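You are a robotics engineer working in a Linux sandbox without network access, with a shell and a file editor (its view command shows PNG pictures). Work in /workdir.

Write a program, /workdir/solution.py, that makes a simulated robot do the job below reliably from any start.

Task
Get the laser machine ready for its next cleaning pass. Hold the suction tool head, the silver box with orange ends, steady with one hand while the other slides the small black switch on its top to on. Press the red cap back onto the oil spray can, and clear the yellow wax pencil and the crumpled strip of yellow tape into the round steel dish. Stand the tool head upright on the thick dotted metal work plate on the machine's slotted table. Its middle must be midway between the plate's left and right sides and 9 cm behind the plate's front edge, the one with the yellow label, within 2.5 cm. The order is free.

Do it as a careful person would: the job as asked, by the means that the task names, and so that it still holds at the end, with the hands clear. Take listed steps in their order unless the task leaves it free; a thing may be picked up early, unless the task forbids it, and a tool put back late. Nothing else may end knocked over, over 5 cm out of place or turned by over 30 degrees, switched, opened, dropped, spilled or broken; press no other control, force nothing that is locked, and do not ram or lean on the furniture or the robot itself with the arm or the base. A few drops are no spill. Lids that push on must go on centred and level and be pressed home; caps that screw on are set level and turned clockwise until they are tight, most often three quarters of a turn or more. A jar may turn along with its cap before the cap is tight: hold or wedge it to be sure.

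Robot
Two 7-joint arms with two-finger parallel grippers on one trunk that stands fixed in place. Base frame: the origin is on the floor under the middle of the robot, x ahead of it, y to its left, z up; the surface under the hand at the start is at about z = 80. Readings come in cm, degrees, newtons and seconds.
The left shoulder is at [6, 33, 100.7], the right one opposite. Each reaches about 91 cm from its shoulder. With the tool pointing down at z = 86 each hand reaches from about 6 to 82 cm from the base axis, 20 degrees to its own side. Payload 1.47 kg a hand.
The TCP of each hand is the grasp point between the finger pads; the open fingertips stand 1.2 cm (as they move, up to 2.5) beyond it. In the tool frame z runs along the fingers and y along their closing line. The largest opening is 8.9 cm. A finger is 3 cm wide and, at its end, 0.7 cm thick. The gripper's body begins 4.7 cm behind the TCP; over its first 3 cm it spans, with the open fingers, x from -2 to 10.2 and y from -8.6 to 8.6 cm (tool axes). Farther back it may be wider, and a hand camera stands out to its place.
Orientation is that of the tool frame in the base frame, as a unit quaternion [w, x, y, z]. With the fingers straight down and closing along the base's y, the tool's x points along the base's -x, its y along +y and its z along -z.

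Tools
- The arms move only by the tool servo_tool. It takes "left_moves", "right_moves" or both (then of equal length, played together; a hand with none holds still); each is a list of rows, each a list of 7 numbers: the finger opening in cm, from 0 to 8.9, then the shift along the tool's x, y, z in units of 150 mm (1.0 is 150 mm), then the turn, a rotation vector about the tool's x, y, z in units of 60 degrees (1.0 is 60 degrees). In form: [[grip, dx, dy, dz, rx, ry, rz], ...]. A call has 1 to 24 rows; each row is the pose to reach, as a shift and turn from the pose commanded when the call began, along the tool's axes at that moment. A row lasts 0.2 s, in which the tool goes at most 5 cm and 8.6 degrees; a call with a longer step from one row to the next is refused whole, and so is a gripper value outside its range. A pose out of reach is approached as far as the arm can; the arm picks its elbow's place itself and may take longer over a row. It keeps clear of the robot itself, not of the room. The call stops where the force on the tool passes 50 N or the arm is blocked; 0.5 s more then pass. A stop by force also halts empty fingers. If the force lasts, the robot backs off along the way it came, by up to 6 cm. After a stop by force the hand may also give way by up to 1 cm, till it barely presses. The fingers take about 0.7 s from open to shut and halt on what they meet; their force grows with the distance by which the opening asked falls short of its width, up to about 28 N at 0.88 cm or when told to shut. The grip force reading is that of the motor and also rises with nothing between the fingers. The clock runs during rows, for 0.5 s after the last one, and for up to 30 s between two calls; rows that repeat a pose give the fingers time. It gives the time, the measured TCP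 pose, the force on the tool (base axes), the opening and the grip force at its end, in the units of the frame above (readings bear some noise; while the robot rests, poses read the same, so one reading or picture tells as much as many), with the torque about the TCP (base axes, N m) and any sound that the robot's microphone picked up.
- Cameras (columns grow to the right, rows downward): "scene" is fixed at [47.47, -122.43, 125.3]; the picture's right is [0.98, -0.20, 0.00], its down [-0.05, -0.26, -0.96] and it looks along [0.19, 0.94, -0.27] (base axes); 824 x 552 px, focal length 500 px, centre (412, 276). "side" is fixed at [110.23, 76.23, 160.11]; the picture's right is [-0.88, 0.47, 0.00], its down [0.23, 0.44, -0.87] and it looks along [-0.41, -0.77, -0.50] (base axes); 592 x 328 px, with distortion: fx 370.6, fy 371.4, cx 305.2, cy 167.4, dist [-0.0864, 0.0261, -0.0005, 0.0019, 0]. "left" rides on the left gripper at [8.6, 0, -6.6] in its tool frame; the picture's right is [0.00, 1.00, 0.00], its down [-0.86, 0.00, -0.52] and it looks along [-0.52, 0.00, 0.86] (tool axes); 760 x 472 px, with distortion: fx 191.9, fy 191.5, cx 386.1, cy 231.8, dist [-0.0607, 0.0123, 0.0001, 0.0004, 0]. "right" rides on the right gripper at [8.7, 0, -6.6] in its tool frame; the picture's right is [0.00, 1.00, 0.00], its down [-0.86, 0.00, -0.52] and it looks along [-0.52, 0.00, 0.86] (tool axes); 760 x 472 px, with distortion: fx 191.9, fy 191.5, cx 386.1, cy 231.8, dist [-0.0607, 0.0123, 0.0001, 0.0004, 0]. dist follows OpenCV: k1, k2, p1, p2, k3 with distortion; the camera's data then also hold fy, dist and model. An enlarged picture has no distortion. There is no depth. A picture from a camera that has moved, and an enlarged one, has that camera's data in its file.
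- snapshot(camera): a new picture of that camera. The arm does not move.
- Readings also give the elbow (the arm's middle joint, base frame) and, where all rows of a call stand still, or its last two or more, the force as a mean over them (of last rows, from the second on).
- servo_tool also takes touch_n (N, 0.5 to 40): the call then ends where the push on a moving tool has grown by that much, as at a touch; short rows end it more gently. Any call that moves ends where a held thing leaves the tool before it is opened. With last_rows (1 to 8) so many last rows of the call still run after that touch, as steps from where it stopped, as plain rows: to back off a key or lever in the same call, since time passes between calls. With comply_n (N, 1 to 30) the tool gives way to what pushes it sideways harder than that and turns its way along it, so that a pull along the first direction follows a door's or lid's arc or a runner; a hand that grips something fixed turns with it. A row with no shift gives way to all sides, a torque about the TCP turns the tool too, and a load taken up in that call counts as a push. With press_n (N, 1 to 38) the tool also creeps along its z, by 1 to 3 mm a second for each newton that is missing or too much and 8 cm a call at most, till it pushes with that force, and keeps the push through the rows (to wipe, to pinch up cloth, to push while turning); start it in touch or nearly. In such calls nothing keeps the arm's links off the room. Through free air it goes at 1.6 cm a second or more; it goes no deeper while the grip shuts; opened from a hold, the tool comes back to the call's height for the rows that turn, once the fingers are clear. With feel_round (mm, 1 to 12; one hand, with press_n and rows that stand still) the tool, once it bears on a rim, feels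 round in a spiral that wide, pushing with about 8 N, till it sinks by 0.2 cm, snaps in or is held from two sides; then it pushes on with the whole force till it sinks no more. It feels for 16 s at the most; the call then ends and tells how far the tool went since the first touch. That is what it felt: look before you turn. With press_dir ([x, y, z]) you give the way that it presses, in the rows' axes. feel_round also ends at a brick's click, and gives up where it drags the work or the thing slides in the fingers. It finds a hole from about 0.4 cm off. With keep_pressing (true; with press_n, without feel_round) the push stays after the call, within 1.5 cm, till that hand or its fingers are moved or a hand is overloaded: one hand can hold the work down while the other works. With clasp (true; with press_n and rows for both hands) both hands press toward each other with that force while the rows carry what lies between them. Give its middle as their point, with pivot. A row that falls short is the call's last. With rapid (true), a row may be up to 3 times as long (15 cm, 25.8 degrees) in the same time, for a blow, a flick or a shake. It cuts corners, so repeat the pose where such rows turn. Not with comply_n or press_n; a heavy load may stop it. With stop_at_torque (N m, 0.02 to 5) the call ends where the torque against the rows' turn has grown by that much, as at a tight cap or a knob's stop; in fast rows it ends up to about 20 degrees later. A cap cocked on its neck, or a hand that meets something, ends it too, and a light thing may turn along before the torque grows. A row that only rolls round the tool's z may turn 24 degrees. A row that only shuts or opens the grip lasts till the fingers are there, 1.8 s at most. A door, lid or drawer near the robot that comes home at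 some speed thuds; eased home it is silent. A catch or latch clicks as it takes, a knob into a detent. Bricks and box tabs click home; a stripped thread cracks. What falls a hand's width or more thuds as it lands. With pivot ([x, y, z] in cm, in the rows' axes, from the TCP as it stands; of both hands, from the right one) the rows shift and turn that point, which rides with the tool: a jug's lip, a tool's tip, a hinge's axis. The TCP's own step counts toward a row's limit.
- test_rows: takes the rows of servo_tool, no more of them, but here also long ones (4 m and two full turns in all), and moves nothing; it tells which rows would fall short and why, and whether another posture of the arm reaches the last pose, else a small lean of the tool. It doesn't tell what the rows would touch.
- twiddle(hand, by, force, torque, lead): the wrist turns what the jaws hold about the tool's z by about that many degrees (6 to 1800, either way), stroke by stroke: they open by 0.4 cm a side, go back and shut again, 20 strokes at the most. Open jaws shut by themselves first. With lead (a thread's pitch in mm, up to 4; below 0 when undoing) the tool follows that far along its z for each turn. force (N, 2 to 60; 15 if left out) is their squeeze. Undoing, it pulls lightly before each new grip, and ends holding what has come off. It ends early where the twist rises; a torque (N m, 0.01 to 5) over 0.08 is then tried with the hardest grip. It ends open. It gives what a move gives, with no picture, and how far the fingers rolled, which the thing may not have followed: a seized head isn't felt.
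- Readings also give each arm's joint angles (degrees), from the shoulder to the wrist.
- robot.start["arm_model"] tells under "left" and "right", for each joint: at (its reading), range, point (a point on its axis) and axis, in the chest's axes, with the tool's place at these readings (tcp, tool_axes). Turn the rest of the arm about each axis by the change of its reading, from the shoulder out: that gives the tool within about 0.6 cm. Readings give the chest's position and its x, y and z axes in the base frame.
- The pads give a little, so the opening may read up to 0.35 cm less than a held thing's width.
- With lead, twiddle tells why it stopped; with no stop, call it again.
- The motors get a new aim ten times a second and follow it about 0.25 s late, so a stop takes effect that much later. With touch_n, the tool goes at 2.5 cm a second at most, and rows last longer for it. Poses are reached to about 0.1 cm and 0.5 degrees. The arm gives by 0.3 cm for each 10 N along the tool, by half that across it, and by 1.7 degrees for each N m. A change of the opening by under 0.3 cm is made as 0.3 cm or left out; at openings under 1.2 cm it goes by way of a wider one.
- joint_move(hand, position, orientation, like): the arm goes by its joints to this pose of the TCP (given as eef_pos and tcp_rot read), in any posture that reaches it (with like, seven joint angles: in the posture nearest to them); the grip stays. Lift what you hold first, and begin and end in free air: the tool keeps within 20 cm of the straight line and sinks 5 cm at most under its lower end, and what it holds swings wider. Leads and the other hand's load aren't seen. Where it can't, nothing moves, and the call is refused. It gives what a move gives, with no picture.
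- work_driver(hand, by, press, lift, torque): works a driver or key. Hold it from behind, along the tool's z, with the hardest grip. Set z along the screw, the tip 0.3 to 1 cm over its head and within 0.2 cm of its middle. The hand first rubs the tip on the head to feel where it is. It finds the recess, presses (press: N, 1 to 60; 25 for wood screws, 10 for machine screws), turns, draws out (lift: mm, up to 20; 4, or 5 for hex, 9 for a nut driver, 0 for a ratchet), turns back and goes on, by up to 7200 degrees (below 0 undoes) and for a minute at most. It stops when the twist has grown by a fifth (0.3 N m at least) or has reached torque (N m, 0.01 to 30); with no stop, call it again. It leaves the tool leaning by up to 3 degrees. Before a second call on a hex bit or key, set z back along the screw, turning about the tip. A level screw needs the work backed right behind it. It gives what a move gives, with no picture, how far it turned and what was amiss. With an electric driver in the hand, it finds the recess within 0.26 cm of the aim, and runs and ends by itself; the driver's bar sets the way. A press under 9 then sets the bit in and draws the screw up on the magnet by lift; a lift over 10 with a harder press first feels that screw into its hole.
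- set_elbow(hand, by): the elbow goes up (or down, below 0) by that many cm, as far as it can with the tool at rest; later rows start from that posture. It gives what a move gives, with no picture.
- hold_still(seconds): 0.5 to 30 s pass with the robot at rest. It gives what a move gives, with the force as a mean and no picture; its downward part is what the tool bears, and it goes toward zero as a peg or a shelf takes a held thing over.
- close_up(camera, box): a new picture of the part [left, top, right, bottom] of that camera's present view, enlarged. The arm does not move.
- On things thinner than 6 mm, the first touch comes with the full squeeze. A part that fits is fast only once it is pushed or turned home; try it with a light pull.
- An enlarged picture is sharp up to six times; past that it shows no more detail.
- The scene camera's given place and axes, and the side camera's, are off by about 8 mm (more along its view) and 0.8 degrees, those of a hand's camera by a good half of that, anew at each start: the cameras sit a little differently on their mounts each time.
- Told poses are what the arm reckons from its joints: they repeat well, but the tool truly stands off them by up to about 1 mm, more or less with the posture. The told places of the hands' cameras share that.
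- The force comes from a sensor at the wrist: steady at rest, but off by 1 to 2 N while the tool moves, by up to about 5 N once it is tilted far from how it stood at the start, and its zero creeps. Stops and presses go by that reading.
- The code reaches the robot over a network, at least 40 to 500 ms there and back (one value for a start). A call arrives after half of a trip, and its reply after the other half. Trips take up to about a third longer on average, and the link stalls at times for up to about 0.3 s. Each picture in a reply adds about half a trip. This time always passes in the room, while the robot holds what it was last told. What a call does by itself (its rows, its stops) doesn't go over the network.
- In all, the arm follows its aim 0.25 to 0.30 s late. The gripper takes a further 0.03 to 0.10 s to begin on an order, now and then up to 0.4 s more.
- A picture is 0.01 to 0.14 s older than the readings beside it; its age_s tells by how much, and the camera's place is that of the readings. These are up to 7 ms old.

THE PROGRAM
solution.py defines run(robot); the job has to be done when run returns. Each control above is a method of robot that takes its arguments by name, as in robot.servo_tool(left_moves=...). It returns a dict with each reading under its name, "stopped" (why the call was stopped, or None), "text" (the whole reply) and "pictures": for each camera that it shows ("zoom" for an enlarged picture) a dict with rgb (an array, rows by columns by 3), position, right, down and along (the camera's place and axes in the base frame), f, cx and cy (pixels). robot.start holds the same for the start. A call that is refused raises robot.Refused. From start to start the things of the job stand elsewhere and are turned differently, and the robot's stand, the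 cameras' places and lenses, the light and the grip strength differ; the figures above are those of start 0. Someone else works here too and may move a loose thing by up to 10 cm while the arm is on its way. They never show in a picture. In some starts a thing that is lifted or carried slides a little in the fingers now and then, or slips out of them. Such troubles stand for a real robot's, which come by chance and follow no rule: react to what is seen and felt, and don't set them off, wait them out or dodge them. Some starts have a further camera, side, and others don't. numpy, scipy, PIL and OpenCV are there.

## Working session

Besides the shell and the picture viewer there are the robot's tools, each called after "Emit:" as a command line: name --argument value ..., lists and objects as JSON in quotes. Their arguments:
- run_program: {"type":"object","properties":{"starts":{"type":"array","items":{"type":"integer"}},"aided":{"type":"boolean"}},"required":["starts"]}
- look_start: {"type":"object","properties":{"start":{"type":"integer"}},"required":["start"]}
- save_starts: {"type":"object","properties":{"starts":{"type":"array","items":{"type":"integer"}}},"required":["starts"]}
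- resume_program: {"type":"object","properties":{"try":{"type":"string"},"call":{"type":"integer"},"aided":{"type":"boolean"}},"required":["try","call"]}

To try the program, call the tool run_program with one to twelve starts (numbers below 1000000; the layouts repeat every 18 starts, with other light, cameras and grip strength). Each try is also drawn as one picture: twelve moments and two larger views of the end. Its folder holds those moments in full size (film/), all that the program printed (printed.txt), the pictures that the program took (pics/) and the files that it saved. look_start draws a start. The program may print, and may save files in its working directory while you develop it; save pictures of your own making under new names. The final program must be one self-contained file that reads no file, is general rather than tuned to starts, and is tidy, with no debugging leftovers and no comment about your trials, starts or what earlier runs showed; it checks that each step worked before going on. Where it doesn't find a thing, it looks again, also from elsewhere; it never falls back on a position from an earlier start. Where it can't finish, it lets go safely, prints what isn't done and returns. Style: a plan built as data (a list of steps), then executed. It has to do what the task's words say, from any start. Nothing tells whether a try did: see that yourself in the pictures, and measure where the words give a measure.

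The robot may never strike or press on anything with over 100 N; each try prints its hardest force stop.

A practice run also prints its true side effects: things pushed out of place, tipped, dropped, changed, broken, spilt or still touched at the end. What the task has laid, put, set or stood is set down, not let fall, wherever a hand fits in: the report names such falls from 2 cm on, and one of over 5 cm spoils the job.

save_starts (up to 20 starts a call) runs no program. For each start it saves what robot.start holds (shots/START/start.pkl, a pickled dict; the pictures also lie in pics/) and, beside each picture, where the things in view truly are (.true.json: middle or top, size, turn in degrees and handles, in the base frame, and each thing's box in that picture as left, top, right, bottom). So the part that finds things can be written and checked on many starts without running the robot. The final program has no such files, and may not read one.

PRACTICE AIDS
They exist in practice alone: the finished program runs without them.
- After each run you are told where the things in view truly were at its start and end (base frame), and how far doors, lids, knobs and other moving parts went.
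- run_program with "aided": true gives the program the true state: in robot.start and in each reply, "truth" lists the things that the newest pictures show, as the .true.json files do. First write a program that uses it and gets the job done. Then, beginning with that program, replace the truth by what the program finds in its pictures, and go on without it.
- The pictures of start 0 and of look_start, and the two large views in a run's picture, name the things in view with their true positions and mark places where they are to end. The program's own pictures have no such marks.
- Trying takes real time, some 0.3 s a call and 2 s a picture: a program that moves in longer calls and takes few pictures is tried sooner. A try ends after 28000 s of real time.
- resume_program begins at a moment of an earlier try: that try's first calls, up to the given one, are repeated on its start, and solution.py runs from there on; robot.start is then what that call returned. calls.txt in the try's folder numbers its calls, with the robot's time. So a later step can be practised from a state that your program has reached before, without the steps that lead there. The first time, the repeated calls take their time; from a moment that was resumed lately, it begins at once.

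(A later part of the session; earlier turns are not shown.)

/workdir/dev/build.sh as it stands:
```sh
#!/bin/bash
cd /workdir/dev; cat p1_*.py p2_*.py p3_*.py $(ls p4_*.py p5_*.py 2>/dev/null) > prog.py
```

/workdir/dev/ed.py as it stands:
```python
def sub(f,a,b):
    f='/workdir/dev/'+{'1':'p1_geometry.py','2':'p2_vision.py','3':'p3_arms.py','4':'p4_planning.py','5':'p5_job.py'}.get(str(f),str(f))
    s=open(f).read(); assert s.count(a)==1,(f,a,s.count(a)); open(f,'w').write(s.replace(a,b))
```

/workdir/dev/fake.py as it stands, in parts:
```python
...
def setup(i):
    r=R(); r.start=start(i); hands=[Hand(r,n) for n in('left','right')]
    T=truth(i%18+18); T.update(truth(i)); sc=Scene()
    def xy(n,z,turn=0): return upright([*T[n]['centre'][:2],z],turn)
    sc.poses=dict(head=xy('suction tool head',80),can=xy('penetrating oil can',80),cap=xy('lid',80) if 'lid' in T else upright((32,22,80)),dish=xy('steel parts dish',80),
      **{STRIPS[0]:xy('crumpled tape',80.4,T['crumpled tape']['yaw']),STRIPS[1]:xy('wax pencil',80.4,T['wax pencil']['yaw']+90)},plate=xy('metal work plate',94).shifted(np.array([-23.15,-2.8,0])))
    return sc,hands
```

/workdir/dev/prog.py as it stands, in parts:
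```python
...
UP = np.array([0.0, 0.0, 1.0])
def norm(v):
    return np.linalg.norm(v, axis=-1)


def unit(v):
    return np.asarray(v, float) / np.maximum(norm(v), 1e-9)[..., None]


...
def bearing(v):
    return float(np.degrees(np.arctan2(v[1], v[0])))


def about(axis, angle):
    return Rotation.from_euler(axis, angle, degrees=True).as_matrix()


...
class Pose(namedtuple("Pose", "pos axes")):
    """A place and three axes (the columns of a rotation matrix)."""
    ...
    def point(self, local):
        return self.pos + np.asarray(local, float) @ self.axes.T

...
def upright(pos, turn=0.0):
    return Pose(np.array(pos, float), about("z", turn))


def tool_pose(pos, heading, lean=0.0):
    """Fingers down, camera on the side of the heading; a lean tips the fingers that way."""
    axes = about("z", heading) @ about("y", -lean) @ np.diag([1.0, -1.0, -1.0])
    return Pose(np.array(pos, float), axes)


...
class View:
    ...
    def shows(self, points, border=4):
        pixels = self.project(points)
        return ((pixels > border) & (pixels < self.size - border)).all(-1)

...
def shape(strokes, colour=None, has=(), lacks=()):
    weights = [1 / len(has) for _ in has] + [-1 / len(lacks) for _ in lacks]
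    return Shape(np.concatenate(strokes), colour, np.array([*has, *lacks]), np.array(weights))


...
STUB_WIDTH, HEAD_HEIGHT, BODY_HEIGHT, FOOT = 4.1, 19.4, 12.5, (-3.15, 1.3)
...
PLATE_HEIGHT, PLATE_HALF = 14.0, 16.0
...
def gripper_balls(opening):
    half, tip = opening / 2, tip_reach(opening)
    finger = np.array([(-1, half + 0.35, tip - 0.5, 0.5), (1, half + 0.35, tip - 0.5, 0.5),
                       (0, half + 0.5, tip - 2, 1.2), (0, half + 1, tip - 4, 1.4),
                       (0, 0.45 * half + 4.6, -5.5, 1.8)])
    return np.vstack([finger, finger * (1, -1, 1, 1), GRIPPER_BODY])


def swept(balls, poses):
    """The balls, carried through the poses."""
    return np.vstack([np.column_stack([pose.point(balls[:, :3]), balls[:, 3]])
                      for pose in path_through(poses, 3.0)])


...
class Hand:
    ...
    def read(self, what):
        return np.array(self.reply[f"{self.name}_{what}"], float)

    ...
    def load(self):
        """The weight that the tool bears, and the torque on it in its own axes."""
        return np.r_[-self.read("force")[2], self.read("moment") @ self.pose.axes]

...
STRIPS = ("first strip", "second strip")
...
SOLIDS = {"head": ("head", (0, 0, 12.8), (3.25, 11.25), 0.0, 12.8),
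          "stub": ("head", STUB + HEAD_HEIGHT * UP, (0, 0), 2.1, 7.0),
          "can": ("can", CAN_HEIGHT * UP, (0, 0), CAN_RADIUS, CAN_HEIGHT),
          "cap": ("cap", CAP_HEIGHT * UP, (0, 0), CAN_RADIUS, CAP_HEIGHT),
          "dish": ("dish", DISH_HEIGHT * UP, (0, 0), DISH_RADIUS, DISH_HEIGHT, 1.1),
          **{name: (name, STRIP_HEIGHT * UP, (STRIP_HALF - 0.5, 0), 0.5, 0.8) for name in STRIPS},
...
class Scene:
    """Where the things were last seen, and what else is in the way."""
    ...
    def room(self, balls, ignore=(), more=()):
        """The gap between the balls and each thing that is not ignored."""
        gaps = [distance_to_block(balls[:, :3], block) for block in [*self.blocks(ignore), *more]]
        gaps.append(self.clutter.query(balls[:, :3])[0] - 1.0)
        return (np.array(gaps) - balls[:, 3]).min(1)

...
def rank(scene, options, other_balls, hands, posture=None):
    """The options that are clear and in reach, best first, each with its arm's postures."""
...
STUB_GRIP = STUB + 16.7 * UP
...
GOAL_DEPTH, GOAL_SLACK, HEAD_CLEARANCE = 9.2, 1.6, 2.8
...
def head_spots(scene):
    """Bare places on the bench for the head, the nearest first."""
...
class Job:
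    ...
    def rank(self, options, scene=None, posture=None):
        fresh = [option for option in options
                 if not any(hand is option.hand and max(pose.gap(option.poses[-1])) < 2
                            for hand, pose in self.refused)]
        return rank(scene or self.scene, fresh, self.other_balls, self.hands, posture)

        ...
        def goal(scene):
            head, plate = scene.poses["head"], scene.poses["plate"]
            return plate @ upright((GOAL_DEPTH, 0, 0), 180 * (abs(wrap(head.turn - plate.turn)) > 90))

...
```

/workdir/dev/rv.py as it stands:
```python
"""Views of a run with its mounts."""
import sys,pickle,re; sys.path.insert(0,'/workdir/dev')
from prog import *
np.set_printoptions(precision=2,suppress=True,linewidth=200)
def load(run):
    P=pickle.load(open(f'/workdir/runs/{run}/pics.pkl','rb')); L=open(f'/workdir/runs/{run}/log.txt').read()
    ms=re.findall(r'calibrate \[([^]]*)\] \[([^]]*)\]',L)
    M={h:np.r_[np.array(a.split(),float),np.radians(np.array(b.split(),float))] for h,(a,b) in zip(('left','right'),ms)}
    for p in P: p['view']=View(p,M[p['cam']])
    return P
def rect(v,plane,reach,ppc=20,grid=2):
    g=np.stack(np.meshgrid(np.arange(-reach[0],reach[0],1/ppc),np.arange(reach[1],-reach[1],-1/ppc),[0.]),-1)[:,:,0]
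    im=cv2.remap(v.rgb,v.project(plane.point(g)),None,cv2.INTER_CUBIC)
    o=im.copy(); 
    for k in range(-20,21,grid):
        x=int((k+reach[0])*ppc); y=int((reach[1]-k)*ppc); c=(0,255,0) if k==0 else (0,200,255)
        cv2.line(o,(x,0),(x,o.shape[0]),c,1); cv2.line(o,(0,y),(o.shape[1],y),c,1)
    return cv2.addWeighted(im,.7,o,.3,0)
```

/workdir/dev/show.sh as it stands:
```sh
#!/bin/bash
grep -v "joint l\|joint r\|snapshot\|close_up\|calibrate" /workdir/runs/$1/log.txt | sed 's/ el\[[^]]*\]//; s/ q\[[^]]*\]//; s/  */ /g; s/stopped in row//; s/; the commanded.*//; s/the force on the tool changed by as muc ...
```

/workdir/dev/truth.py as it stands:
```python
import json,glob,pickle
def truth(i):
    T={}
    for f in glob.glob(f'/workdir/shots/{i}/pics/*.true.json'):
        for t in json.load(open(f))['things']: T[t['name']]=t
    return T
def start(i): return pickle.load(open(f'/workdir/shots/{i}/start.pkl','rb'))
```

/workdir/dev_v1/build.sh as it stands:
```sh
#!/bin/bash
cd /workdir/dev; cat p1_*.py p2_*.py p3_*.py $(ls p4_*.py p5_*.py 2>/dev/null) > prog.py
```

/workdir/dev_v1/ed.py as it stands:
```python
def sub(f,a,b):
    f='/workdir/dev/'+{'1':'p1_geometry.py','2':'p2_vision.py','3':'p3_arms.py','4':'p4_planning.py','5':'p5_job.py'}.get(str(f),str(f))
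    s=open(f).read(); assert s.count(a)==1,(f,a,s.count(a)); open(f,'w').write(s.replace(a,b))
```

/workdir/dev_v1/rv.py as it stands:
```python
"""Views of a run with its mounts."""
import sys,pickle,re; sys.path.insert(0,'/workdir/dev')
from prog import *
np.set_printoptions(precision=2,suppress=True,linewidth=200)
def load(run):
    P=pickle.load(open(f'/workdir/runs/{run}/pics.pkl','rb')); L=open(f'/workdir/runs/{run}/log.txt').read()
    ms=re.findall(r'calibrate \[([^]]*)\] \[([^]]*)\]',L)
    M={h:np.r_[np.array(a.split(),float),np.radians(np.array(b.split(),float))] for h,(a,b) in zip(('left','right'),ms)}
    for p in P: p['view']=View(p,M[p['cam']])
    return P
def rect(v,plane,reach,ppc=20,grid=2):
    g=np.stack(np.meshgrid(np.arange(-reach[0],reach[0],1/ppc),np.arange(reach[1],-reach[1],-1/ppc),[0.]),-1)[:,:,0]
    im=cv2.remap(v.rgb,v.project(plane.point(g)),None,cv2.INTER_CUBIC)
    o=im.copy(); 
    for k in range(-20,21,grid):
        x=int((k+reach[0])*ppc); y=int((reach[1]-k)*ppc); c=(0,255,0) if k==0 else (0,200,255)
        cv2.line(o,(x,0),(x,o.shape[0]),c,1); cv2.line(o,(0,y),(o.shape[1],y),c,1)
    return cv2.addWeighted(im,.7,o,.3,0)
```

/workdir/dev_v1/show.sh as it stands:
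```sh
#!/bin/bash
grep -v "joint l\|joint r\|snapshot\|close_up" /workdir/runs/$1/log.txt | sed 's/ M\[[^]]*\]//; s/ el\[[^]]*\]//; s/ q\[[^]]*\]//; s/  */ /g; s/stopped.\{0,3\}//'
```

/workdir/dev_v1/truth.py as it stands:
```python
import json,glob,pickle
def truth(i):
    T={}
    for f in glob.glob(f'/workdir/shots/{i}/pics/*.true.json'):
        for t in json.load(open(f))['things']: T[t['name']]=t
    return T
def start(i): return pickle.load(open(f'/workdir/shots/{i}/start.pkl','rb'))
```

```bash
cd /workdir; for s in 7 0; do echo == $s; bash dev/show.sh 029_start$s | grep "PRINT\|INJECT\|find head\|begin\|TRUTH\| w[3-6]\.[0-9]* gf[1-9][0-9]" | cut -c1-170 | sed -n '3,48p'; done
```

```text
== 7
#39 t84 r p[ 54.01 -15.38 96.77] F[-0.6 0.1 -0.2] M[ 0.36 -0.06 0.25] w4.08 gf26.6 
#40 t86 r p[ 54.02 -15.55 113.35] F[ -0.8 0.4 -11.7] M[ 0.5 -0.13 -0.06] w4.08 gf27.1 
#41 t89 r p[ 73.85 -12.08 113.87] F[ 0. 0.3 -12. ] M[ 0.57 -0.09 -0.03] w4.08 gf26.7 
INJECT DROP head
PRINT Trying to stand the tool head on the work plate: test drop
 TRUTH head [72.5, -8.2, 92.4] yaw -85.0 tilt 26
 > find head 0.88 [ 69.42 -11.09 83.7 ] 5.6 tilt 26.5 z[0.33 0.3 0.89]
 > begin left of 8 lean 60 [ 68. -1. 111.] [ 68. -1. 108.] [ 71. -1. 103.] [75. -1. 97.] [73. -2. 98.] [72. -3. 99.] [ 70. -4. 100.] [ 69. -6. 100.] [ 69. -6. 103.] [ 58.
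#87 t179 l p[74.36 -0.72 97.13] F[1.8 1. 2.3] M[-0.81 -0.09 0.2 ] w4.8 gf28.0 
PRINT Trying to stand the tool head on the work plate: the fingers did not close on the head
 > begin left of 8 lean 60 [ 68. -2. 111.] [ 68. -2. 108.] [ 71. -1. 103.] [74. -1. 97.] [73. -2. 98.] [72. -3. 99.] [ 70. -4. 100.] [ 69. -6. 100.] [ 69. -6. 103.] [ 58.
 TRUTH head [72.2, -7.2, 92.0] yaw -86.0 tilt 27
#100 t200 l p[73.69 0.2 97.09] F[-0.1 0. 1.2] M[-0.62 -0.02 0.32] w4.88 gf27.7 
PRINT Trying to stand the tool head on the work plate: the fingers did not close on the head
 > begin left of 8 lean 60 [ 67. -1. 111.] [ 67. -1. 108.] [ 70. -0. 103.] [74. 0. 97.] [72. -1. 98.] [71. -2. 99.] [ 70. -3. 100.] [ 68. -5. 100.] [ 68. -5. 103.] [ 58. 
#113 t222 l p[73.43 0.43 97.05] F[-1.9 -1.9 1.4] M[-0.68 0.04 0.23] w4.92 gf27.8 
PRINT Trying to stand the tool head on the work plate: the fingers did not close on the head
 > begin left of 8 lean 60 [ 67. 0. 111.] [ 67. 0. 108.] [ 70. 0. 103.] [74. 1. 97.] [72. -0. 98.] [71. -2. 99.] [ 69. -3. 100.] [ 68. -4. 100.] [ 68. -4. 103.] [ 58. -2.
#126 t245 l p[73.51 0.62 97.15] F[-2.7 -0.9 1.8] M[-0.67 0.03 0.27] w4.92 gf27.8 
PRINT Trying to stand the tool head on the work plate: the fingers did not close on the head
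 > begin left of 8 lean 60 [ 67. 0. 111.] [ 67. 0. 108.] [ 70. 0. 103.] [74. 1. 97.] [72. -0. 98.] [71. -2. 99.] [ 69. -3. 100.] [ 68. -4. 100.] [ 68. -4. 103.] [ 58. -2.
PRINT Trying to stand the tool head on the work plate: the fingers did not close on the head
 > begin left of 8 lean 60 [ 65. 2. 111.] [ 65. 2. 108.] [ 68. 2. 103.] [72. 3. 97.] [70. 1. 98.] [69. 0. 99.] [ 68. -1. 100.] [ 66. -3. 100.] [ 66. -3. 103.] [ 58. -2. 1
 TRUTH head [72.3, -5.1, 91.5] yaw -87.0 tilt 27
PRINT Trying to stand the tool head on the work plate: the head has moved
 > begin left of 8 lean 60 [ 67. 2. 111.] [ 67. 2. 108.] [ 70. 2. 103.] [74. 2. 97.] [72. 1. 98.] [71. -0. 99.] [ 69. -1. 100.] [ 67. -2. 100.] [ 67. -2. 103.] [ 58. -2. 
#160 t302 l p[73.02 2.53 98.24] F[-4.4 11.7 2. ] M[-0.04 0.1 0.18] w4.52 gf28.4 
#161 t303 l p[71.4 1.15 99.24] F[ 0.7 3.9 -1.6] M[0. 0.1 0.13] w4.28 gf27.8 
#162 t305 l p[ 69.7 0.46 100.14] F[-0.6 0. -5.5] M[0.03 0.24 0.01] w4.16 gf28.0 
#163 t306 l p[ 68.28 -0.25 101.24] F[ -0.1 -1.2 -10.1] M[ 0.23 0.19 -0.1 ] w4.08 gf26.1 
#164 t307 l p[ 66.67 -1.11 101.92] F[ 0.3 -0.5 -8.5] M[0.17 0.28 0.06] w4.04 gf25.2 
#165 t309 l p[ 66.56 -1.16 103.99] F[ -0.2 -1. -10.8] M[0.44 0.32 0.02] w4.04 gf24.5 
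#166 t311 l p[ 58.04 -2.46 102.54] F[ -1.7 -0.5 -11.2] M[ 0.39 0.42 -0.1 ] w4.04 gf25.0 
PRINT Trying to stand the tool head on the work plate: the left hand did not arrive:  1 : the held thing left the tool
 TRUTH head [66.9, -5.1, 87.7] yaw -101.0 tilt 44
 > find head 0.84 [60.45 -3.69 80.62] -11.3 tilt 43.9 z[ 0.68 -0.14 0.72]
PRINT Trying to stand the tool head on the work plate: no hand has a free way to the head
 > find head 0.95 [60.42 -3.93 80.75] -9.4 tilt 44.6 z[ 0.69 -0.12 0.71]
PRINT Trying to stand the tool head on the work plate: no hand has a free way to the head
 > find head 0.94 [60.33 -3.83 80.82] -9.4 tilt 44.9 z[ 0.7 -0.13 0.71]
PRINT Trying to stand the tool head on the work plate: no hand has a free way to the head
 > find head 0.85 [60.55 -3.75 80.58] -11.1 tilt 43.2 z[ 0.67 -0.13 0.73]
PRINT Trying to stand the tool head on the work plate: no hand has a free way to the head
 > find head 0.95 [60.43 -3.79 80.73] -9.9 tilt 44.1 z[ 0.68 -0.13 0.72]
PRINT Trying to stand the tool head on the work plate: no hand has a free way to the head
 > find head 0.95 [60.48 -3.88 80.67] -10.2 tilt 43.7 z[ 0.68 -0.13 0.72]
== 0
#39 t83 r p[ 54.47 -21.23 96.75] F[-0.4 0.4 0.1] M[-0.23 -0.03 -0.26] w4.08 gf26.2 
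#40 t85 r p[ 54.46 -21.24 113.31] F[ -0.2 -0.2 -11.6] M[0.5 0.02 0.04] w4.08 gf26.8 
#41 t88 r p[ 72.09 -23.3 113.8 ] F[ -0.2 -0.4 -11.6] M[0.52 0. 0.06] w4.08 gf26.5 
INJECT DROP head
PRINT Trying to stand the tool head on the work plate: test drop
 TRUTH head [73.6, -11.6, 91.2] yaw 78.0 tilt 90
 > find head 0.73 [ 71.33 -21.05 91.26] 129.7 tilt 90.2 z[ 0.21 0.98 -0. ]
 > begin left of 2 lean 60 [ 68. 4. 111.] [68. 4. 92.] [71. -0. 89.] [75. -5. 86.] [67. -5. 90.] [62. -9. 97.] [ 61. -15. 103.] [ 65. -22. 107.] [ 65. -22. 111.] [ 64. -2
PRINT Trying to stand the tool head on the work plate: the hand met something on its way to the head
 > begin left of 2 lean 60 [ 68. 4. 111.] [68. 4. 92.] [71. -0. 89.] [75. -5. 86.] [67. -5. 90.] [62. -9. 97.] [ 61. -15. 103.] [ 65. -22. 107.] [ 65. -22. 111.] [ 64. -2
PRINT Trying to stand the tool head on the work plate: the hand met something on its way to the head
PRINT Trying to stand the tool head on the work plate: no hand has a free way to the head
 > find head 0.64 [ 71.47 -21.71 91.35] -175.4 tilt 90.6 z[ 0.24 0.97 -0.01]
PRINT Trying to stand the tool head on the work plate: no hand has a free way to the head
 > find head 0.74 [ 71.27 -21.61 91.32] 119.6 tilt 90.4 z[ 0.25 0.97 -0.01]
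PRINT Trying to stand the tool head on the work plate: no hand has a free way to the head
 > find head 0.71 [ 71.45 -21.59 91.34] 138.4 tilt 90.9 z[ 0.25 0.97 -0.02]
 > begin left of 1 lean 60 [ 67. 2. 111.] [67. 2. 92.] [71. -1. 89.] [76. -6. 85.] [68. -5. 89.] [63. -8. 94.] [ 60. -13. 100.] [ 62. -19. 105.] [ 62. -19. 111.] [ 64. -2
PRINT Trying to stand the tool head on the work plate: the hand met something on its way to the head
 > begin left of 4 lean 60 [ 69. -0. 111.] [69. -0. 95.] [72. -3. 90.] [75. -6. 85.] [67. -6. 90.] [ 61. -10. 96.] [ 60. -17. 103.] [ 65. -24. 108.] [ 65. -24. 111.] [ 64
PRINT Trying to stand the tool head on the work plate: the hand met something on its way to the head
PRINT Trying to stand the tool head on the work plate: no hand has a free way to the head
 > find head 0.68 [ 71.38 -21.83 91.29] -124.0 tilt 90.2 z[ 0.29 0.96 -0. ]
PRINT Trying to stand the tool head on the work plate: no hand has a free way to the head
 > find head 0.72 [ 71.12 -21.79 91.45] 139.5 tilt 90.8 z[ 0.3 0.95 -0.01]
PRINT Trying to stand the tool head on the work plate: no hand has a free way to the head
 > find head 0.70 [ 71.51 -21.92 91.29] -137.2 tilt 90.3 z[ 0.28 0.96 -0.01]
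PRINT Trying to stand the tool head on the work plate: no hand has a free way to the head
 > find head 0.64 [ 71.53 -22.09 91.2 ] -119.2 tilt 90.1 z[ 0.28 0.96 -0. ]
PRINT Trying to stand the tool head on the work plate: no hand has a free way to the head
 > find head 0.74 [ 71.01 -21.83 91.36] 67.0 tilt 90.0 z[0.3 0.95 0. ]
PRINT Trying to stand the tool head on the work plate: no hand has a free way to the head
 > find head 0.70 [ 71.24 -21.81 91.3 ] 141.3 tilt 90.5 z[ 0.3 0.95 -0.01]
PRINT Trying to stand the tool head on the work plate: no hand has a free way to the head
 > find head 0.68 [ 71.48 -21.89 91.36] -163.2 tilt 90.9 z[ 0.29 0.96 -0.02]
PRINT Trying to stand the tool head on the work plate: no hand has a free way to the head
PRINT Not done: stand the tool head on the work plate
```

```bash
cd /workdir; python - <<'E'
import sys; sys.path.insert(0,'dev')
from rv import *
import cv2
ims=[]
for r in ('029_start7','029_start0','029_start5'):
    import glob
    f=sorted(glob.glob(f'runs/{r}/film/*.png'))[-1]
    im=cv2.imread(f); print(f,im.shape); ims.append(im)
h=min(i.shape[0] for i in ims)
cv2.imwrite('tmp/f3.png',np.hstack([cv2.resize(i,(int(i.shape[1]*420/i.shape[0]),420)) for i in ims]))
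E
```

```text
runs/029_start7/film/11_874s.png (400, 640, 3)
runs/029_start0/film/11_912s.png (400, 640, 3)
runs/029_start5/film/11_769s.png (400, 640, 3)
```

View /workdir/tmp/f3.png

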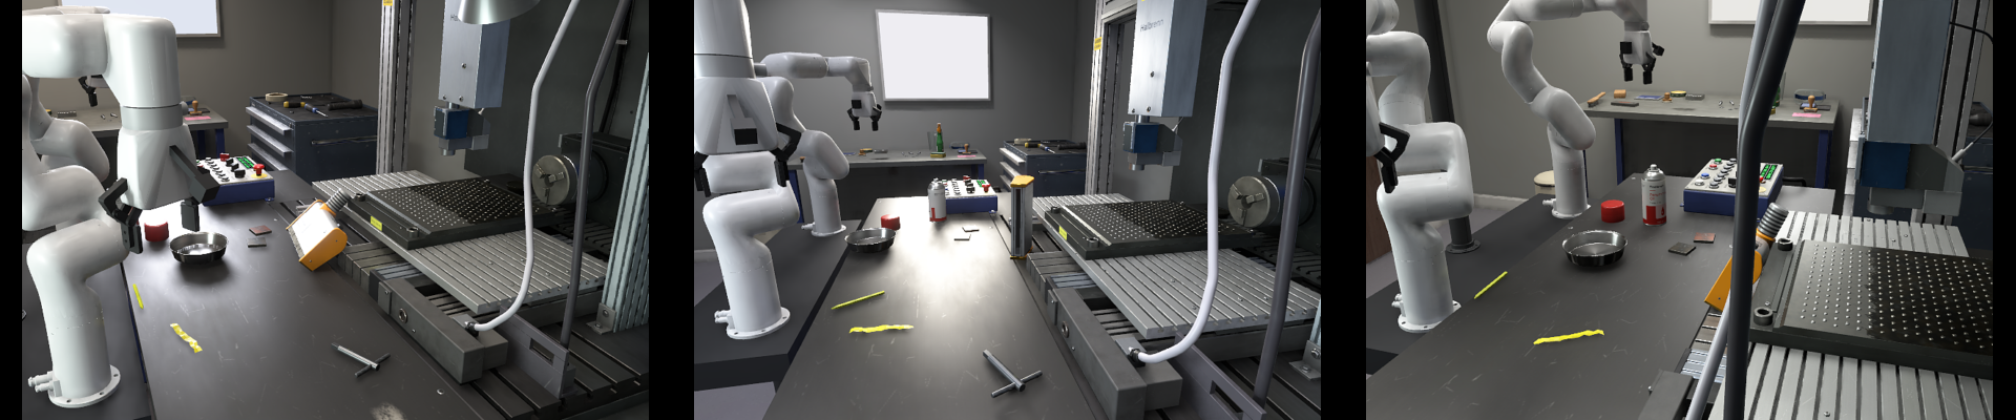

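```bash
cd /workdir; cat tmp/p3.py; cat dev/fake.py; grep "find plate\|find can\|find dish\|find cap\|find first\|find second" runs/029_start7/log.txt | head; grep -h "TRUTH head" runs/02[0-9]*/log.txt | grep -v "tilt [0-3]$" | sort -u | head -50
```

```text
import sys; sys.path.insert(0,'dev')
from fake import *
import time
np.set_printoptions(precision=0,suppress=True,linewidth=200)
def lean(p): return np.degrees(np.arctan2(p.axes[:,2]@np.cross(UP,p.axes[:,1]),-p.axes[2,2]))
sc,H=setup(6); far=lambda h: np.array([[20,-h.side*58,112,5.]])
Scene.unevenness=lambda s,p:0
for n in STRIPS: sc.poses.pop(n)
def F(x,y,z,turn,fall): return Pose(np.array([x,y,z]),about('z',turn)@about('y',fall))
for h in [F(69.6,-28.4,89.2,0,-111),F(51.4,-21.7,80.7,-14,75),F(45,-10,81.2,0,76),F(55,-10,81.2,0,66),F(60,-30,83.1,10,-93),F(60,-15,83.1,-30,-93),F(62,-25,81,0,35),F(50,-35,81.2,40,76),F(69,-20,86,0,15),F(69,-20,86,0,0),F(72,-20,87,0,-20)]:
    sc.poses['head']=h; t=time.time(); res='NONE'
    for k,spot in enumerate(islice(head_spots(sc),25)):
        r=rank(sc,(carry_options if stands(h) else righting_options)(sc,H,spot),far,H)
        if r:
            o=r[0][0]; res=f'{k} {o.hand.name} cost {o.cost:.1f} first {lean(o.poses[3]):.0f} last {lean(o.poses[-2]):.0f} hd {bearing(o.poses[3].axes[:,1])+90:.0f} '+' '.join(str(p.pos) for p in o.poses[3:-1]); break
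        if k>=3: break
    print(h.pos,f'{h.tilt:.0f}',res,f'{time.time()-t:.0f}s',flush=True)
import sys; sys.path.insert(0,'/workdir/dev')
from prog import *
from truth import *
class R: pass
def setup(i):
    r=R(); r.start=start(i); hands=[Hand(r,n) for n in('left','right')]
    T=truth(i%18+18); T.update(truth(i)); sc=Scene()
    def xy(n,z,turn=0): return upright([*T[n]['centre'][:2],z],turn)
    sc.poses=dict(head=xy('suction tool head',80),can=xy('penetrating oil can',80),cap=xy('lid',80) if 'lid' in T else upright((32,22,80)),dish=xy('steel parts dish',80),
      **{STRIPS[0]:xy('crumpled tape',80.4,T['crumpled tape']['yaw']),STRIPS[1]:xy('wax pencil',80.4,T['wax pencil']['yaw']+90)},plate=xy('metal work plate',94).shifted(np.array([-23.15,-2.8,0])))
    return sc,hands
   > find plate 1.20 [ 75.43 -16.13  94.  ] 0.1
   > find can 0.21 [20.03 31.53 80.  ] 0.0
   > find dish 0.41 [35.53  3.97 80.  ] 0.0
   > find cap 0.88 [27.   22.33 80.  ] 0.0
   > find first strip 0.93 [ 18.27 -12.45  80.4 ] -87.5
   > find second strip 0.92 [ 24.94 -32.67  80.4 ] 105.8
   TRUTH head [45.6, -3.6, 82.7] yaw -96.0 tilt 93
   TRUTH head [53.6, -11.7, 83.4] yaw -115.0 tilt 76
   TRUTH head [54.7, -11.9, 82.7] yaw -97.0 tilt 93
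   TRUTH head [57.1, -23.2, 84.2] yaw -104.0 tilt 71
   TRUTH head [57.1, -4.7, 82.7] yaw -95.0 tilt 93
   TRUTH head [59.4, -16.4, 84.6] yaw -114.0 tilt 112
   TRUTH head [59.9, -35.4, 84.3] yaw -80.0 tilt 70
   TRUTH head [60.5, -11.0, 83.4] yaw -107.0 tilt 76
   TRUTH head [61.9, -34.9, 84.8] yaw -83.0 tilt 67
   TRUTH head [64.4, -25.0, 84.0] yaw -97.0 tilt 72
   TRUTH head [66.9, -5.1, 87.7] yaw -101.0 tilt 44
   TRUTH head [72.1, -20.0, 91.5] yaw -88.0 tilt 27
   TRUTH head [72.2, -7.2, 92.0] yaw -86.0 tilt 27
   TRUTH head [72.3, -5.1, 91.5] yaw -87.0 tilt 27
   TRUTH head [72.5, -8.2, 92.4] yaw -85.0 tilt 26
   TRUTH head [72.7, -30.9, 88.4] yaw -91.0 tilt 138
   TRUTH head [73.6, -11.6, 91.2] yaw 78.0 tilt 90
   TRUTH head [95.0, -25.3, 97.3] yaw -92.0 tilt 76
```

```bash
cd /workdir; python - <<'E'
import sys; sys.path.insert(0,'dev')
from ed import sub
sub(4,'''    lying, parts = head @ foot, np.linspace(0, 1, 5)
    fall = np.copysign(head.tilt, head.axes[:, 2] @ about("z", head.turn)[:, 0])
    for left in (0, 12, 24, 36):
        risen = upright(lying.pos + 0.5 * UP, head.turn)
        swing''','''    lying, parts = head @ foot, np.linspace(0, 1, 5)
    fall = bearing(head.axes[2, (2, 0)] * (1, -1))
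    risen = upright(lying.pos + (0.5 + HEAD_HALF * abs(head.axes[2, 1])) * UP, head.turn)
    for left in (0, 12, 24, 36):
        swing''')
sub(4,'''height = max(lying.pos[2], goal.pos[2]) + HEAD_CLEARANCE
        way = [hanging''','''height = max(risen.pos[2], goal.pos[2]) + HEAD_CLEARANCE
        way = [hanging''')
sub(4,'''                poses = [tool_pose(pose.point(STUB_GRIP), pose.turn + 90 - 90 * side, lean)
                         for pose, lean in zip(swing + way, leans)]''','''                poses = [stub_frame(pose) @ tool_pose((0, 0, 0), 90 - 90 * side, lean)
                         for pose, lean in zip(swing + way, leans)]''')
sub(4,'''def righting_options(''','''def stub_frame(head):
    """At the stub, with y along the head, however that slopes, and x level."""
    slope = np.degrees(np.arcsin(head.axes[2, 1]))
    return Pose(head.point(STUB_GRIP), about("z", head.turn) @ about("x", slope))


def righting_options(''')
sub(4,'''(0, 0, 12.8), (3.25, 11.25), 0.0, 12.8)''','''(0, 0, 12.8), (3.25, HEAD_HALF), 0.0, 12.8)''')
sub(2,'''STUB_WIDTH, HEAD_HEIGHT, BODY_HEIGHT, FOOT = 4.1, 19.4, 12.5, (-3.15, 1.3)''','''STUB_WIDTH, HEAD_HEIGHT, BODY_HEIGHT = 4.1, 19.4, 12.5
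HEAD_HALF, FOOT = 11.25, (-3.15, 1.3)''')
E
bash dev/build.sh
cat > tmp/p10.py <<'E'
import sys; sys.path.insert(0,'dev')
from fake import *
import prog,time
np.set_printoptions(precision=1,suppress=True,linewidth=200)
def lean(p): return np.degrees(np.arctan2(p.axes[:,2]@np.cross(UP,p.axes[:,1]),-p.axes[2,2]))
sc,H=setup(7); far=lambda h: np.array([[20,-h.side*58,112,5.]])
Scene.unevenness=lambda s,p:0
for n in STRIPS: sc.poses.pop(n)
def F(p,turn,z):
    z=unit(z); y=about('z',turn)[:,1].copy(); y[2]=-(y@z)/z[2]; y=unit(y); return Pose(np.array(p),np.column_stack([np.cross(y,z),y,z]))
print(sc.poses['plate'].pos)
for h in [F([60.45,-3.69,80.62],-11.3,[.68,-.14,.72]),F([69.42,-11.09,83.7],5.6,[.33,.3,.89]),F([68.42,-22.31,82.82],1.1,[.38,.25,.89])]:
    sc.poses['head']=h; t=time.time(); res='NONE'
    print('grip',h.point(STUB_GRIP))
    for k,spot in enumerate(islice(head_spots(sc),25)):
        opts=list(righting_options(sc,H,spot))
        r=rank(sc,opts,far,H)
        if r:
            o=r[0][0]; res=f'{k} {o.hand.name} cost {o.cost:.1f} first {lean(o.poses[3]):.0f} last {lean(o.poses[-2]):.0f} hd {bearing(o.poses[3].axes[:,1])+90:.0f} '+' '.join(str(p.pos) for p in o.poses[3:-1]); break
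        else:
            names=[n for n,(ow,*_) in SOLIDS.items() if ow in sc.poses and n not in opts[0].ignore]
            best=[]
            for o in opts:
                if max(map(o.hand.stretch,o.poses))<1.04:
                    g=sc.room(swept(gripper_balls(o.opening),o.poses),o.ignore); l=sc.room(o.load,o.ignore)
                    best.append((min(g.min(),l.min()),names[g[:-1].argmin()],g.min(),names[l[:-1].argmin()],l.min()))
            print(spot.pos,len(opts),sorted(best)[-2:])
        if k>=2: break
    print(h.pos,f'{h.tilt:.0f}',res,f'{time.time()-t:.0f}s',flush=True)
E
python tmp/p10.py
```

```text
[ 75.4 -16.   94. ]
grip [73.  -0.6 92.6]
[58. -4. 80.] 560 [(np.float64(-0.08217852620521171), 'plate', np.float64(-0.08217852620521171), 'table', np.float64(9.056756874935292)), (np.float64(-0.08217852620521171), 'plate', np.float64(-0.08217852620521171), 'table', np.float64(9.056756874935292))]
[58.  0. 80.] 560 [(np.float64(-0.08217852620521171), 'plate', np.float64(-0.08217852620521171), 'table', np.float64(9.056756874935292)), (np.float64(-0.08217852620521171), 'plate', np.float64(-0.08217852620521171), 'table', np.float64(9.056756874935292))]
[58. -8. 80.] 560 [(np.float64(-0.08217852620521171), 'plate', np.float64(-0.08217852620521171), 'table', np.float64(9.056756874935292)), (np.float64(-0.08217852620521171), 'plate', np.float64(-0.08217852620521171), 'table', np.float64(9.056756874935292))]
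[60.5 -3.7 80.6] 44 NONE 3s
grip [74.6 -0.7 97. ]
[ 69.4 -11.1  83.7] 27 0 left cost 0.2 first 15 last 30 hd 6 [74.6 -0.7 97. ] [73.3 -1.8 99. ] [ 71.9  -3.  100.8] [ 70.4  -4.3 102.3] [ 69.   -5.6 103.7] [ 69.   -5.6 106.5] [ 58.2  -6.4 106.5] [58.2 -6.4 96.7] 2s
grip [ 74.8 -12.7  96.2]
[ 58. -24.  80.] 640 [(np.float64(0.013647516236503066), 'plate', np.float64(0.013647516236503066), 'table', np.float64(2.527089135537815)), (np.float64(0.013647516236503066), 'plate', np.float64(0.013647516236503066), 'table', np.float64(2.527089135537815))]
[ 58. -20.  80.] 640 [(np.float64(0.013647516236503066), 'plate', np.float64(0.013647516236503066), 'table', np.float64(2.527089135537815)), (np.float64(0.013647516236503066), 'plate', np.float64(0.013647516236503066), 'table', np.float64(2.527089135537815))]
[ 58. -28.  80.] 640 [(np.float64(0.013647516236503066), 'plate', np.float64(0.013647516236503066), 'table', np.float64(2.527089135537815)), (np.float64(0.013647516236503066), 'plate', np.float64(0.013647516236503066), 'table', np.float64(2.527089135537815))]
[ 68.4 -22.3  82.8] 27 NONE 3s
```

```bash
cd /workdir; cat > tmp/p11.py <<'E'
import sys; sys.path.insert(0,'dev')
import prog
prog.SOLIDS['plate']=("plate", (26, 0, 0), (20.15, 16), 0.0, 4.0)
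prog.SOLIDS['ledge']=("plate", (3, 0, -1.5), (3, 16), 0.0, 2.5)
prog.SOLIDS['b1']=("plate", (2.55, 13.7, 0), (0,0), 1.4, 2.5)
prog.SOLIDS['b2']=("plate", (2.55, -13.7, 0), (0,0), 1.4, 2.5)
exec(open('tmp/p10.py').read())
E
python tmp/p11.py; python - <<'E'
import sys; sys.path.insert(0,'dev')
from rv import *
P=load('029_start7')
c=[p for p in P if p['kind']=='snapshot' and p['view'].shows(np.array([75.,-2,92]),120)]
c.sort(key=lambda p:norm(p['view'].pose.pos-(75,-2,92)))
a=c[0]['view'].rgb; b=[p for p in c if p['n']>170][0]['view'].rgb
cv2.imwrite('tmp/f3.png',cv2.resize(np.hstack([a,b])[...,::-1],None,fx=1.25,fy=1.25))
E
```

```text
[ 75.4 -16.   94. ]
grip [73.  -0.6 92.6]
[60.5 -3.7 80.6] 44 0 left cost 0.0 first -15 last -60 hd 169 [73.  -0.6 92.6] [70.4 -0.  94.5] [67.6  0.6 95.9] [64.5  1.2 96.8] [61.4  1.8 97. ] [61.4  1.8 99.8] [58.2  1.6 99.8] [58.2  1.6 96.7] 2s
grip [74.6 -0.7 97. ]
[ 69.4 -11.1  83.7] 27 0 left cost 0.2 first 15 last 30 hd 6 [74.6 -0.7 97. ] [73.3 -1.8 99. ] [ 71.9  -3.  100.8] [ 70.4  -4.3 102.3] [ 69.   -5.6 103.7] [ 69.   -5.6 106.5] [ 58.2  -6.4 106.5] [58.2 -6.4 96.7] 2s
grip [ 74.8 -12.7  96.2]
[ 68.4 -22.3  82.8] 27 0 left cost 0.2 first -30 last -60 hd 181 [ 74.8 -12.7  96.2] [ 73.3 -13.7  98.1] [ 71.7 -14.7  99.8] [ 70.1 -15.7 101.3] [ 68.4 -16.8 102.5] [ 68.4 -16.8 105.3] [ 58.2 -18.4 105.3] [ 58.2 -18.4  96.7] 2s
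```

View /workdir/tmp/f3.png

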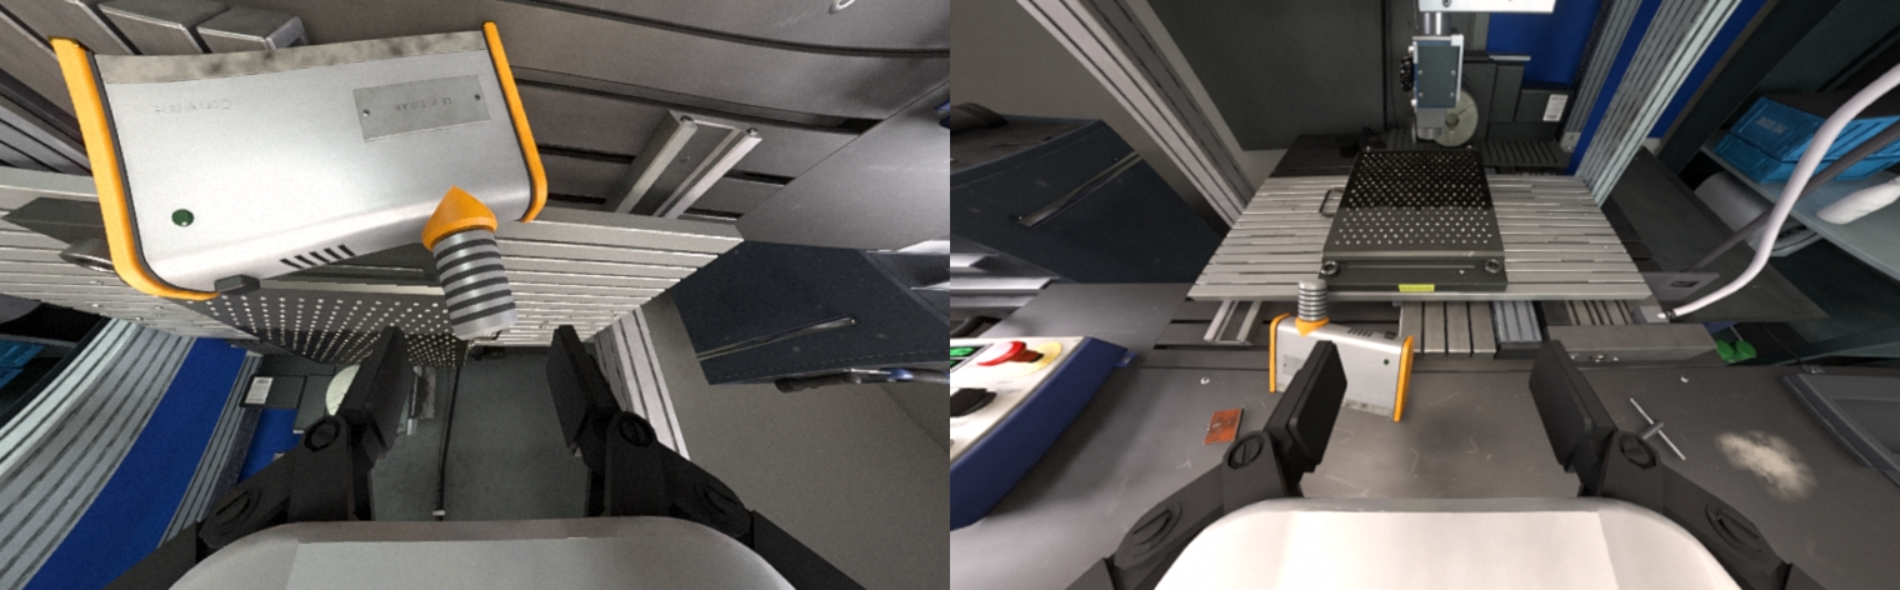

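```bash
cd /workdir; python - <<'E'
import sys; sys.path.insert(0,'dev')
from ed import sub
sub(4,'''          "plate": ("plate", (23, 0, 0), (23, 19), 0.0, 4.0),
''','''          "plate": ("plate", (26, 0, 0), (20.15, 19), 0.0, 4.0),
          "ledge": ("plate", (3, 0, -1.5), (3, PLATE_HALF), 0.0, 2.5),
          **{f"bolt {y}": ("plate", (2.55, y, 0), (0, 0), 1.4, 2.5) for y in (-13.7, 13.7)},
''')
sub(4,'''["head", "stub", "plate", "table", "rails"], load)''','''["head", "stub", "plate", "ledge", "table", "rails"], load)''')
E
bash dev/build.sh; python tmp/p10.py; python tmp/p1.py 2>&1 | tail -20 | cut -c1-220; grep -n "INJECT" -A6 runs/029_start7/log.txt | cut -c1-100; sed -n '38,50p' runs/029_start7/calls.txt | cut -c1-120;  grep -n "^#16[5-9]" runs/029_start7/log.txt | cut -c1-100
```

```text
[ 75.4 -16.   94. ]
grip [73.  -0.6 92.6]
[60.5 -3.7 80.6] 44 0 left cost 0.0 first -15 last -60 hd 169 [73.  -0.6 92.6] [70.4 -0.  94.5] [67.6  0.6 95.9] [64.5  1.2 96.8] [61.4  1.8 97. ] [61.4  1.8 99.8] [58.2  1.6 99.8] [58.2  1.6 96.7] 2s
grip [74.6 -0.7 97. ]
[ 69.4 -11.1  83.7] 27 0 left cost 0.2 first 15 last 30 hd 6 [74.6 -0.7 97. ] [73.3 -1.8 99. ] [ 71.9  -3.  100.8] [ 70.4  -4.3 102.3] [ 69.   -5.6 103.7] [ 69.   -5.6 106.5] [ 58.2  -6.4 106.5] [58.2 -6.4 96.7] 2s
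grip [ 74.8 -12.7  96.2]
[ 68.4 -22.3  82.8] 27 0 left cost 0.2 first -30 last -60 hd 181 [ 74.8 -12.7  96.2] [ 73.3 -13.7  98.1] [ 71.7 -14.7  99.8] [ 70.1 -15.7 101.3] [ 68.4 -16.8 102.5] [ 68.4 -16.8 105.3] [ 58.2 -18.4 105.3] [ 58.2 -18.4  96.7] 2s
24.684912287088775 72.48267550619782
0 hold l h-48 l60 n8 push r h0 l0 n3 | carry r h0 l55 n8 | f r h-4 l0 n8 | s r h28 l0 n8 | c l h-40 l0 n8 4.0
1 hold l h-45 l75 n8 push r h0 l0 n6 | carry r h0 l55 n8 | f r h242 l0 n8 | s r h171 l0 n8 | c l h20 l0 n8 4.1
2 hold l h-35 l60 n8 push r h0 l0 n6 | carry r h0 l55 n8 | f r h42 l0 n8 | s l h179 l0 n8 | c l h20 l0 n8 4.7
3 hold l h-24 l60 n8 push r h0 l0 n3 | carry r h0 l55 n8 | f r h-85 l25 n8 | s r h70 l0 n8 | c l h220 l0 n8 6.0
4 hold l h-49 l60 n8 push r h0 l0 n3 | carry r h0 l55 n8 | f r h70 l0 n8 | s r h183 l0 n8 | c l h-60 l0 n8 3.9
5 hold l h-52 l60 n8 push r h0 l0 n5 | carry r h0 l55 n8 | f r h33 l0 n8 | s r h-89 l25 n8 | c l h-40 l0 n8 4.2
6 hold l h-40 l75 n8 push r h0 l0 n6 | carry r h0 l55 n8 | f r h35 l0 n8 | s r h257 l0 n8 | c l h-20 l0 n8 4.1
7 hold l h-45 l75 n8 push r h0 l0 n3 | carry r h0 l55 n8 | f r h106 l25 n8 | s r h92 l0 n8 | c l h-20 l0 n8 5.2
8 hold l h-31 l75 n8 push r h0 l0 n5 | carry r h0 l65 n8 | f r h-64 l0 n8 | s l h269 l0 n8 | c l h220 l0 n8 4.3
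9 hold l h-36 l60 n8 push r h0 l0 n6 | carry r h0 l65 n8 | f r h-57 l0 n8 | s r h25 l0 n8 | c l h200 l0 n8 5.3
10 hold l h-48 l60 n8 push r h0 l0 n6 | carry r h0 l55 n8 | f r h51 l0 n8 | s l h177 l0 n8 | c l h200 l0 n8 5.1
11 hold l h-41 l45 n8 push r h0 l0 n6 | carry r h0 l75 n8 | f r h14 l0 n8 | s r h-62 l0 n8 | c l h-80 l0 n8 4.0
12 hold l h-59 l60 n8 push r h0 l0 n4 | carry NONE | f r h150 l0 n8 | s r h144 l0 n8 | c l h20 l0 n8 4.4
13 hold l h-42 l75 n8 push r h0 l0 n6 | carry r h0 l75 n8 | f r h-43 l0 n8 | s r h-48 l0 n8 | c l h0 l0 n8 2.9
14 hold l h-46 l75 n8 push r h0 l0 n4 | carry l h0 l65 n8 | f r h17 l0 n8 | s l h-85 l0 n8 | c l h220 l0 n7 4.7
15 hold l h-46 l45 n8 push r h0 l0 n6 | carry r h0 l55 n8 | f r h-74 l0 n8 | s l h20 l0 n8 | c l h80 l0 n8 5.4
16 hold l h-52 l60 n8 push r h0 l0 n3 | carry r h0 l55 n8 | f r h-83 l0 n8 | s r h-18 l0 n5 | c l h20 l0 n8 4.5
17 hold l h-54 l60 n8 push r h0 l0 n3 | carry r h0 l55 n8 | f r h250 l0 n7 | s r h-41 l0 n8 | c l h-40 l0 n8 4.2
70:INJECT DROP head
71-#42 t91 servo r  p[ 73.86 -12.03 113.71] F[-0.6 -0.1 -0.1] M[ 0.01 -0.06  0.02] w6.04 gf0.1 el[ 2
72-#43 t92 hold_ r  p[ 73.85 -12.02 113.71] F[-0.6  0.  -0.1] M[ 0.   -0.06  0.  ] w6.04 gf0.0 el[ 2
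73-#44 t94 servo r  p[ 73.85 -12.03 113.7 ] F[-0.7  0.   0. ] M[ 0.01 -0.06  0.01] w3.12 gf0.1 el[ 2
74-PRINT Trying to stand the tool head on the work plate: test drop
75-#45 t95 servo r  p[ 73.85 -12.03 113.7 ] F[-0.6  0.  -0.2] M[ 0.   -0.07  0.  ] w8.88 gf0.0 el[ 2
76-#46 t98 servo r  p[ 57.47 -11.97 113.68] F[-0.3  0.4 -0.4] M[-0.03 -0.08 -0.06] w8.88 gf0.1 el[  
38 82.0 s close_up
39 83.6 s servo_tool
40 85.5 s servo_tool
41 88.9 s servo_tool
42 91.3 s servo_tool
43 92.5 s hold_still
44 93.9 s servo_tool
45 95.3 s servo_tool
46 97.9 s servo_tool
47 100.4 s joint_move
48 102.1 s joint_move
49 104.2 s joint_move
50 106.3 s joint_move
231:#165 t309 servo l  p[ 66.56  -1.16 103.99] F[ -0.2  -1.  -10.8] M[0.44 0.32 0.02] w4.04 gf24.5 e
232:#166 t311 servo l  p[ 58.04  -2.46 102.54] F[ -1.7  -0.5 -11.2] M[ 0.39  0.42 -0.1 ] w4.04 gf25.
234:#167 t312 hold_ l  p[ 58.21  -2.47 103.14] F[ 0.3 -0.8  0.3] M[0.07 0.13 0.06] w3.12 gf0.1 el[ 1
235:#168 t313 servo l  p[ 58.23  -2.45 103.43] F[-0.2 -0.5  0.3] M[0.05 0.11 0.02] w3.12 gf0.0 el[ 1
237:#169 t315 servo l  p[ 58.14  -2.4  103.15] F[-0.1 -0.6 -0.1] M[0.05 0.05 0.03] w8.88 gf0.0 el[ 1
```

```bash
cd /workdir; cat > solution.py <<'E'
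import sys; sys.path.insert(0,'/workdir/dev')
import prog, trace_run
def run(robot): trace_run.run(robot,done=('switch','cap',*prog.STRIPS))
E
```

```text
(no output)
```

Emit:
resume_program --try "029_start7" --call 46 --aided true

```text
start 7: the program ran to its end; ended at 255 s after 79 calls; force stops 0; side effects: none; picture: runs/030_start7/film.png
truly, at the start (base frame, cm): suction tool head middle [53.9, -21.0, 89.7], turned -90.0 degrees; tool head switch middle [53.7, -28.8, 92.8], slid to 0.0 (shut 0.0, open 0.9); penetrating oil can middle [20.0, 31.6, 88.1], turned -121.0 degrees; wax pencil middle [18.3, -12.4, 80.4], turned -178.0 degrees; steel parts dish middle [35.3, 4.0, 82.1], turned 136.0 degrees; crumpled tape middle [25.0, -32.7, 80.2], turned -74.0 degrees; metal work plate middle [98.6, -13.2, 92.0], turned -90.0 degrees; lid middle [27.0, 22.3, 82.3], turned -90.0 degrees; sooty test piece middle [51.5, 7.3, 80.4], turned -102.0 degrees
truly, at the end (base frame, cm): suction tool head middle [85.2, -19.3, 103.5], turned -91.0 degrees; tool head switch middle [84.8, -27.1, 106.6], slid to 0.0 (shut 0.0, open 0.9); penetrating oil can middle [20.0, 31.6, 88.1], turned -121.0 degrees; wax pencil middle [18.3, -12.4, 80.4], turned -178.0 degrees; steel parts dish middle [35.3, 4.0, 82.1], turned 136.0 degrees; crumpled tape middle [25.0, -32.7, 80.2], turned -74.0 degrees; metal work plate middle [98.6, -13.2, 92.0], turned -90.0 degrees; park key middle [47.8, 53.5, 88.1], slid to -0.0 (shut 0.0, open 0.4); stop key middle [47.8, 63.5, 88.1], slid to -0.0 (shut 0.0, open 0.4); load key middle [47.8, 47.0, 88.1], slid to -0.0 (shut 0.0, open 0.4); start key middle [47.8, 70.0, 88.1], slid to -0.0 (shut 0.0, open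 0.4); table in key middle [52.4, 58.5, 88.1], slid to -0.0 (shut 0.0, open 0.4); head down key middle [52.4, 54.2, 88.1], slid to -0.0 (shut 0.0, open 0.4); table out key middle [52.4, 62.8, 88.1], slid to -0.0 (shut 0.0, open 0.4); head up key middle [52.4, 49.9, 88.1], slid to -0.0 (shut 0.0, open 0.4); head right key middle [52.4, 67.1, 88.1], slid to -0.0 (shut 0.0, open 0.4)
truly, parts that move: tool head switch slides from 0 (shut) to 9 (open) mm: 0 at the start, 0 to 0 on the way, 0 at the end; chuck turn key slides from 0 (shut) to 4 (open) mm: -0 at the start, -0 to -0 on the way, -0 at the end; load key slides from 0 (shut) to 4 (open) mm: -0 at the start, -0 to -0 on the way, -0 at the end; power dial turns from 0 (shut) to 120 (open) degrees: 60 at the start, 60 to 60 on the way, 60 at the end; head up key slides from 0 (shut) to 4 (open) mm: -0 at the start, -0 to -0 on the way, -0 at the end; emergency stop slides from 0 (shut) to 7 (open) mm: 0 at the start, 0 to 0 on the way, 0 at the end; park key slides from 0 (shut) to 4 (open) mm: -0 at the start, -0 to -0 on the way, -0 at the end; head down key slides from 0 (shut) to 4 (open) mm: -0 at the start, -0 to -0 on the way, -0 at the end
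All done.
```

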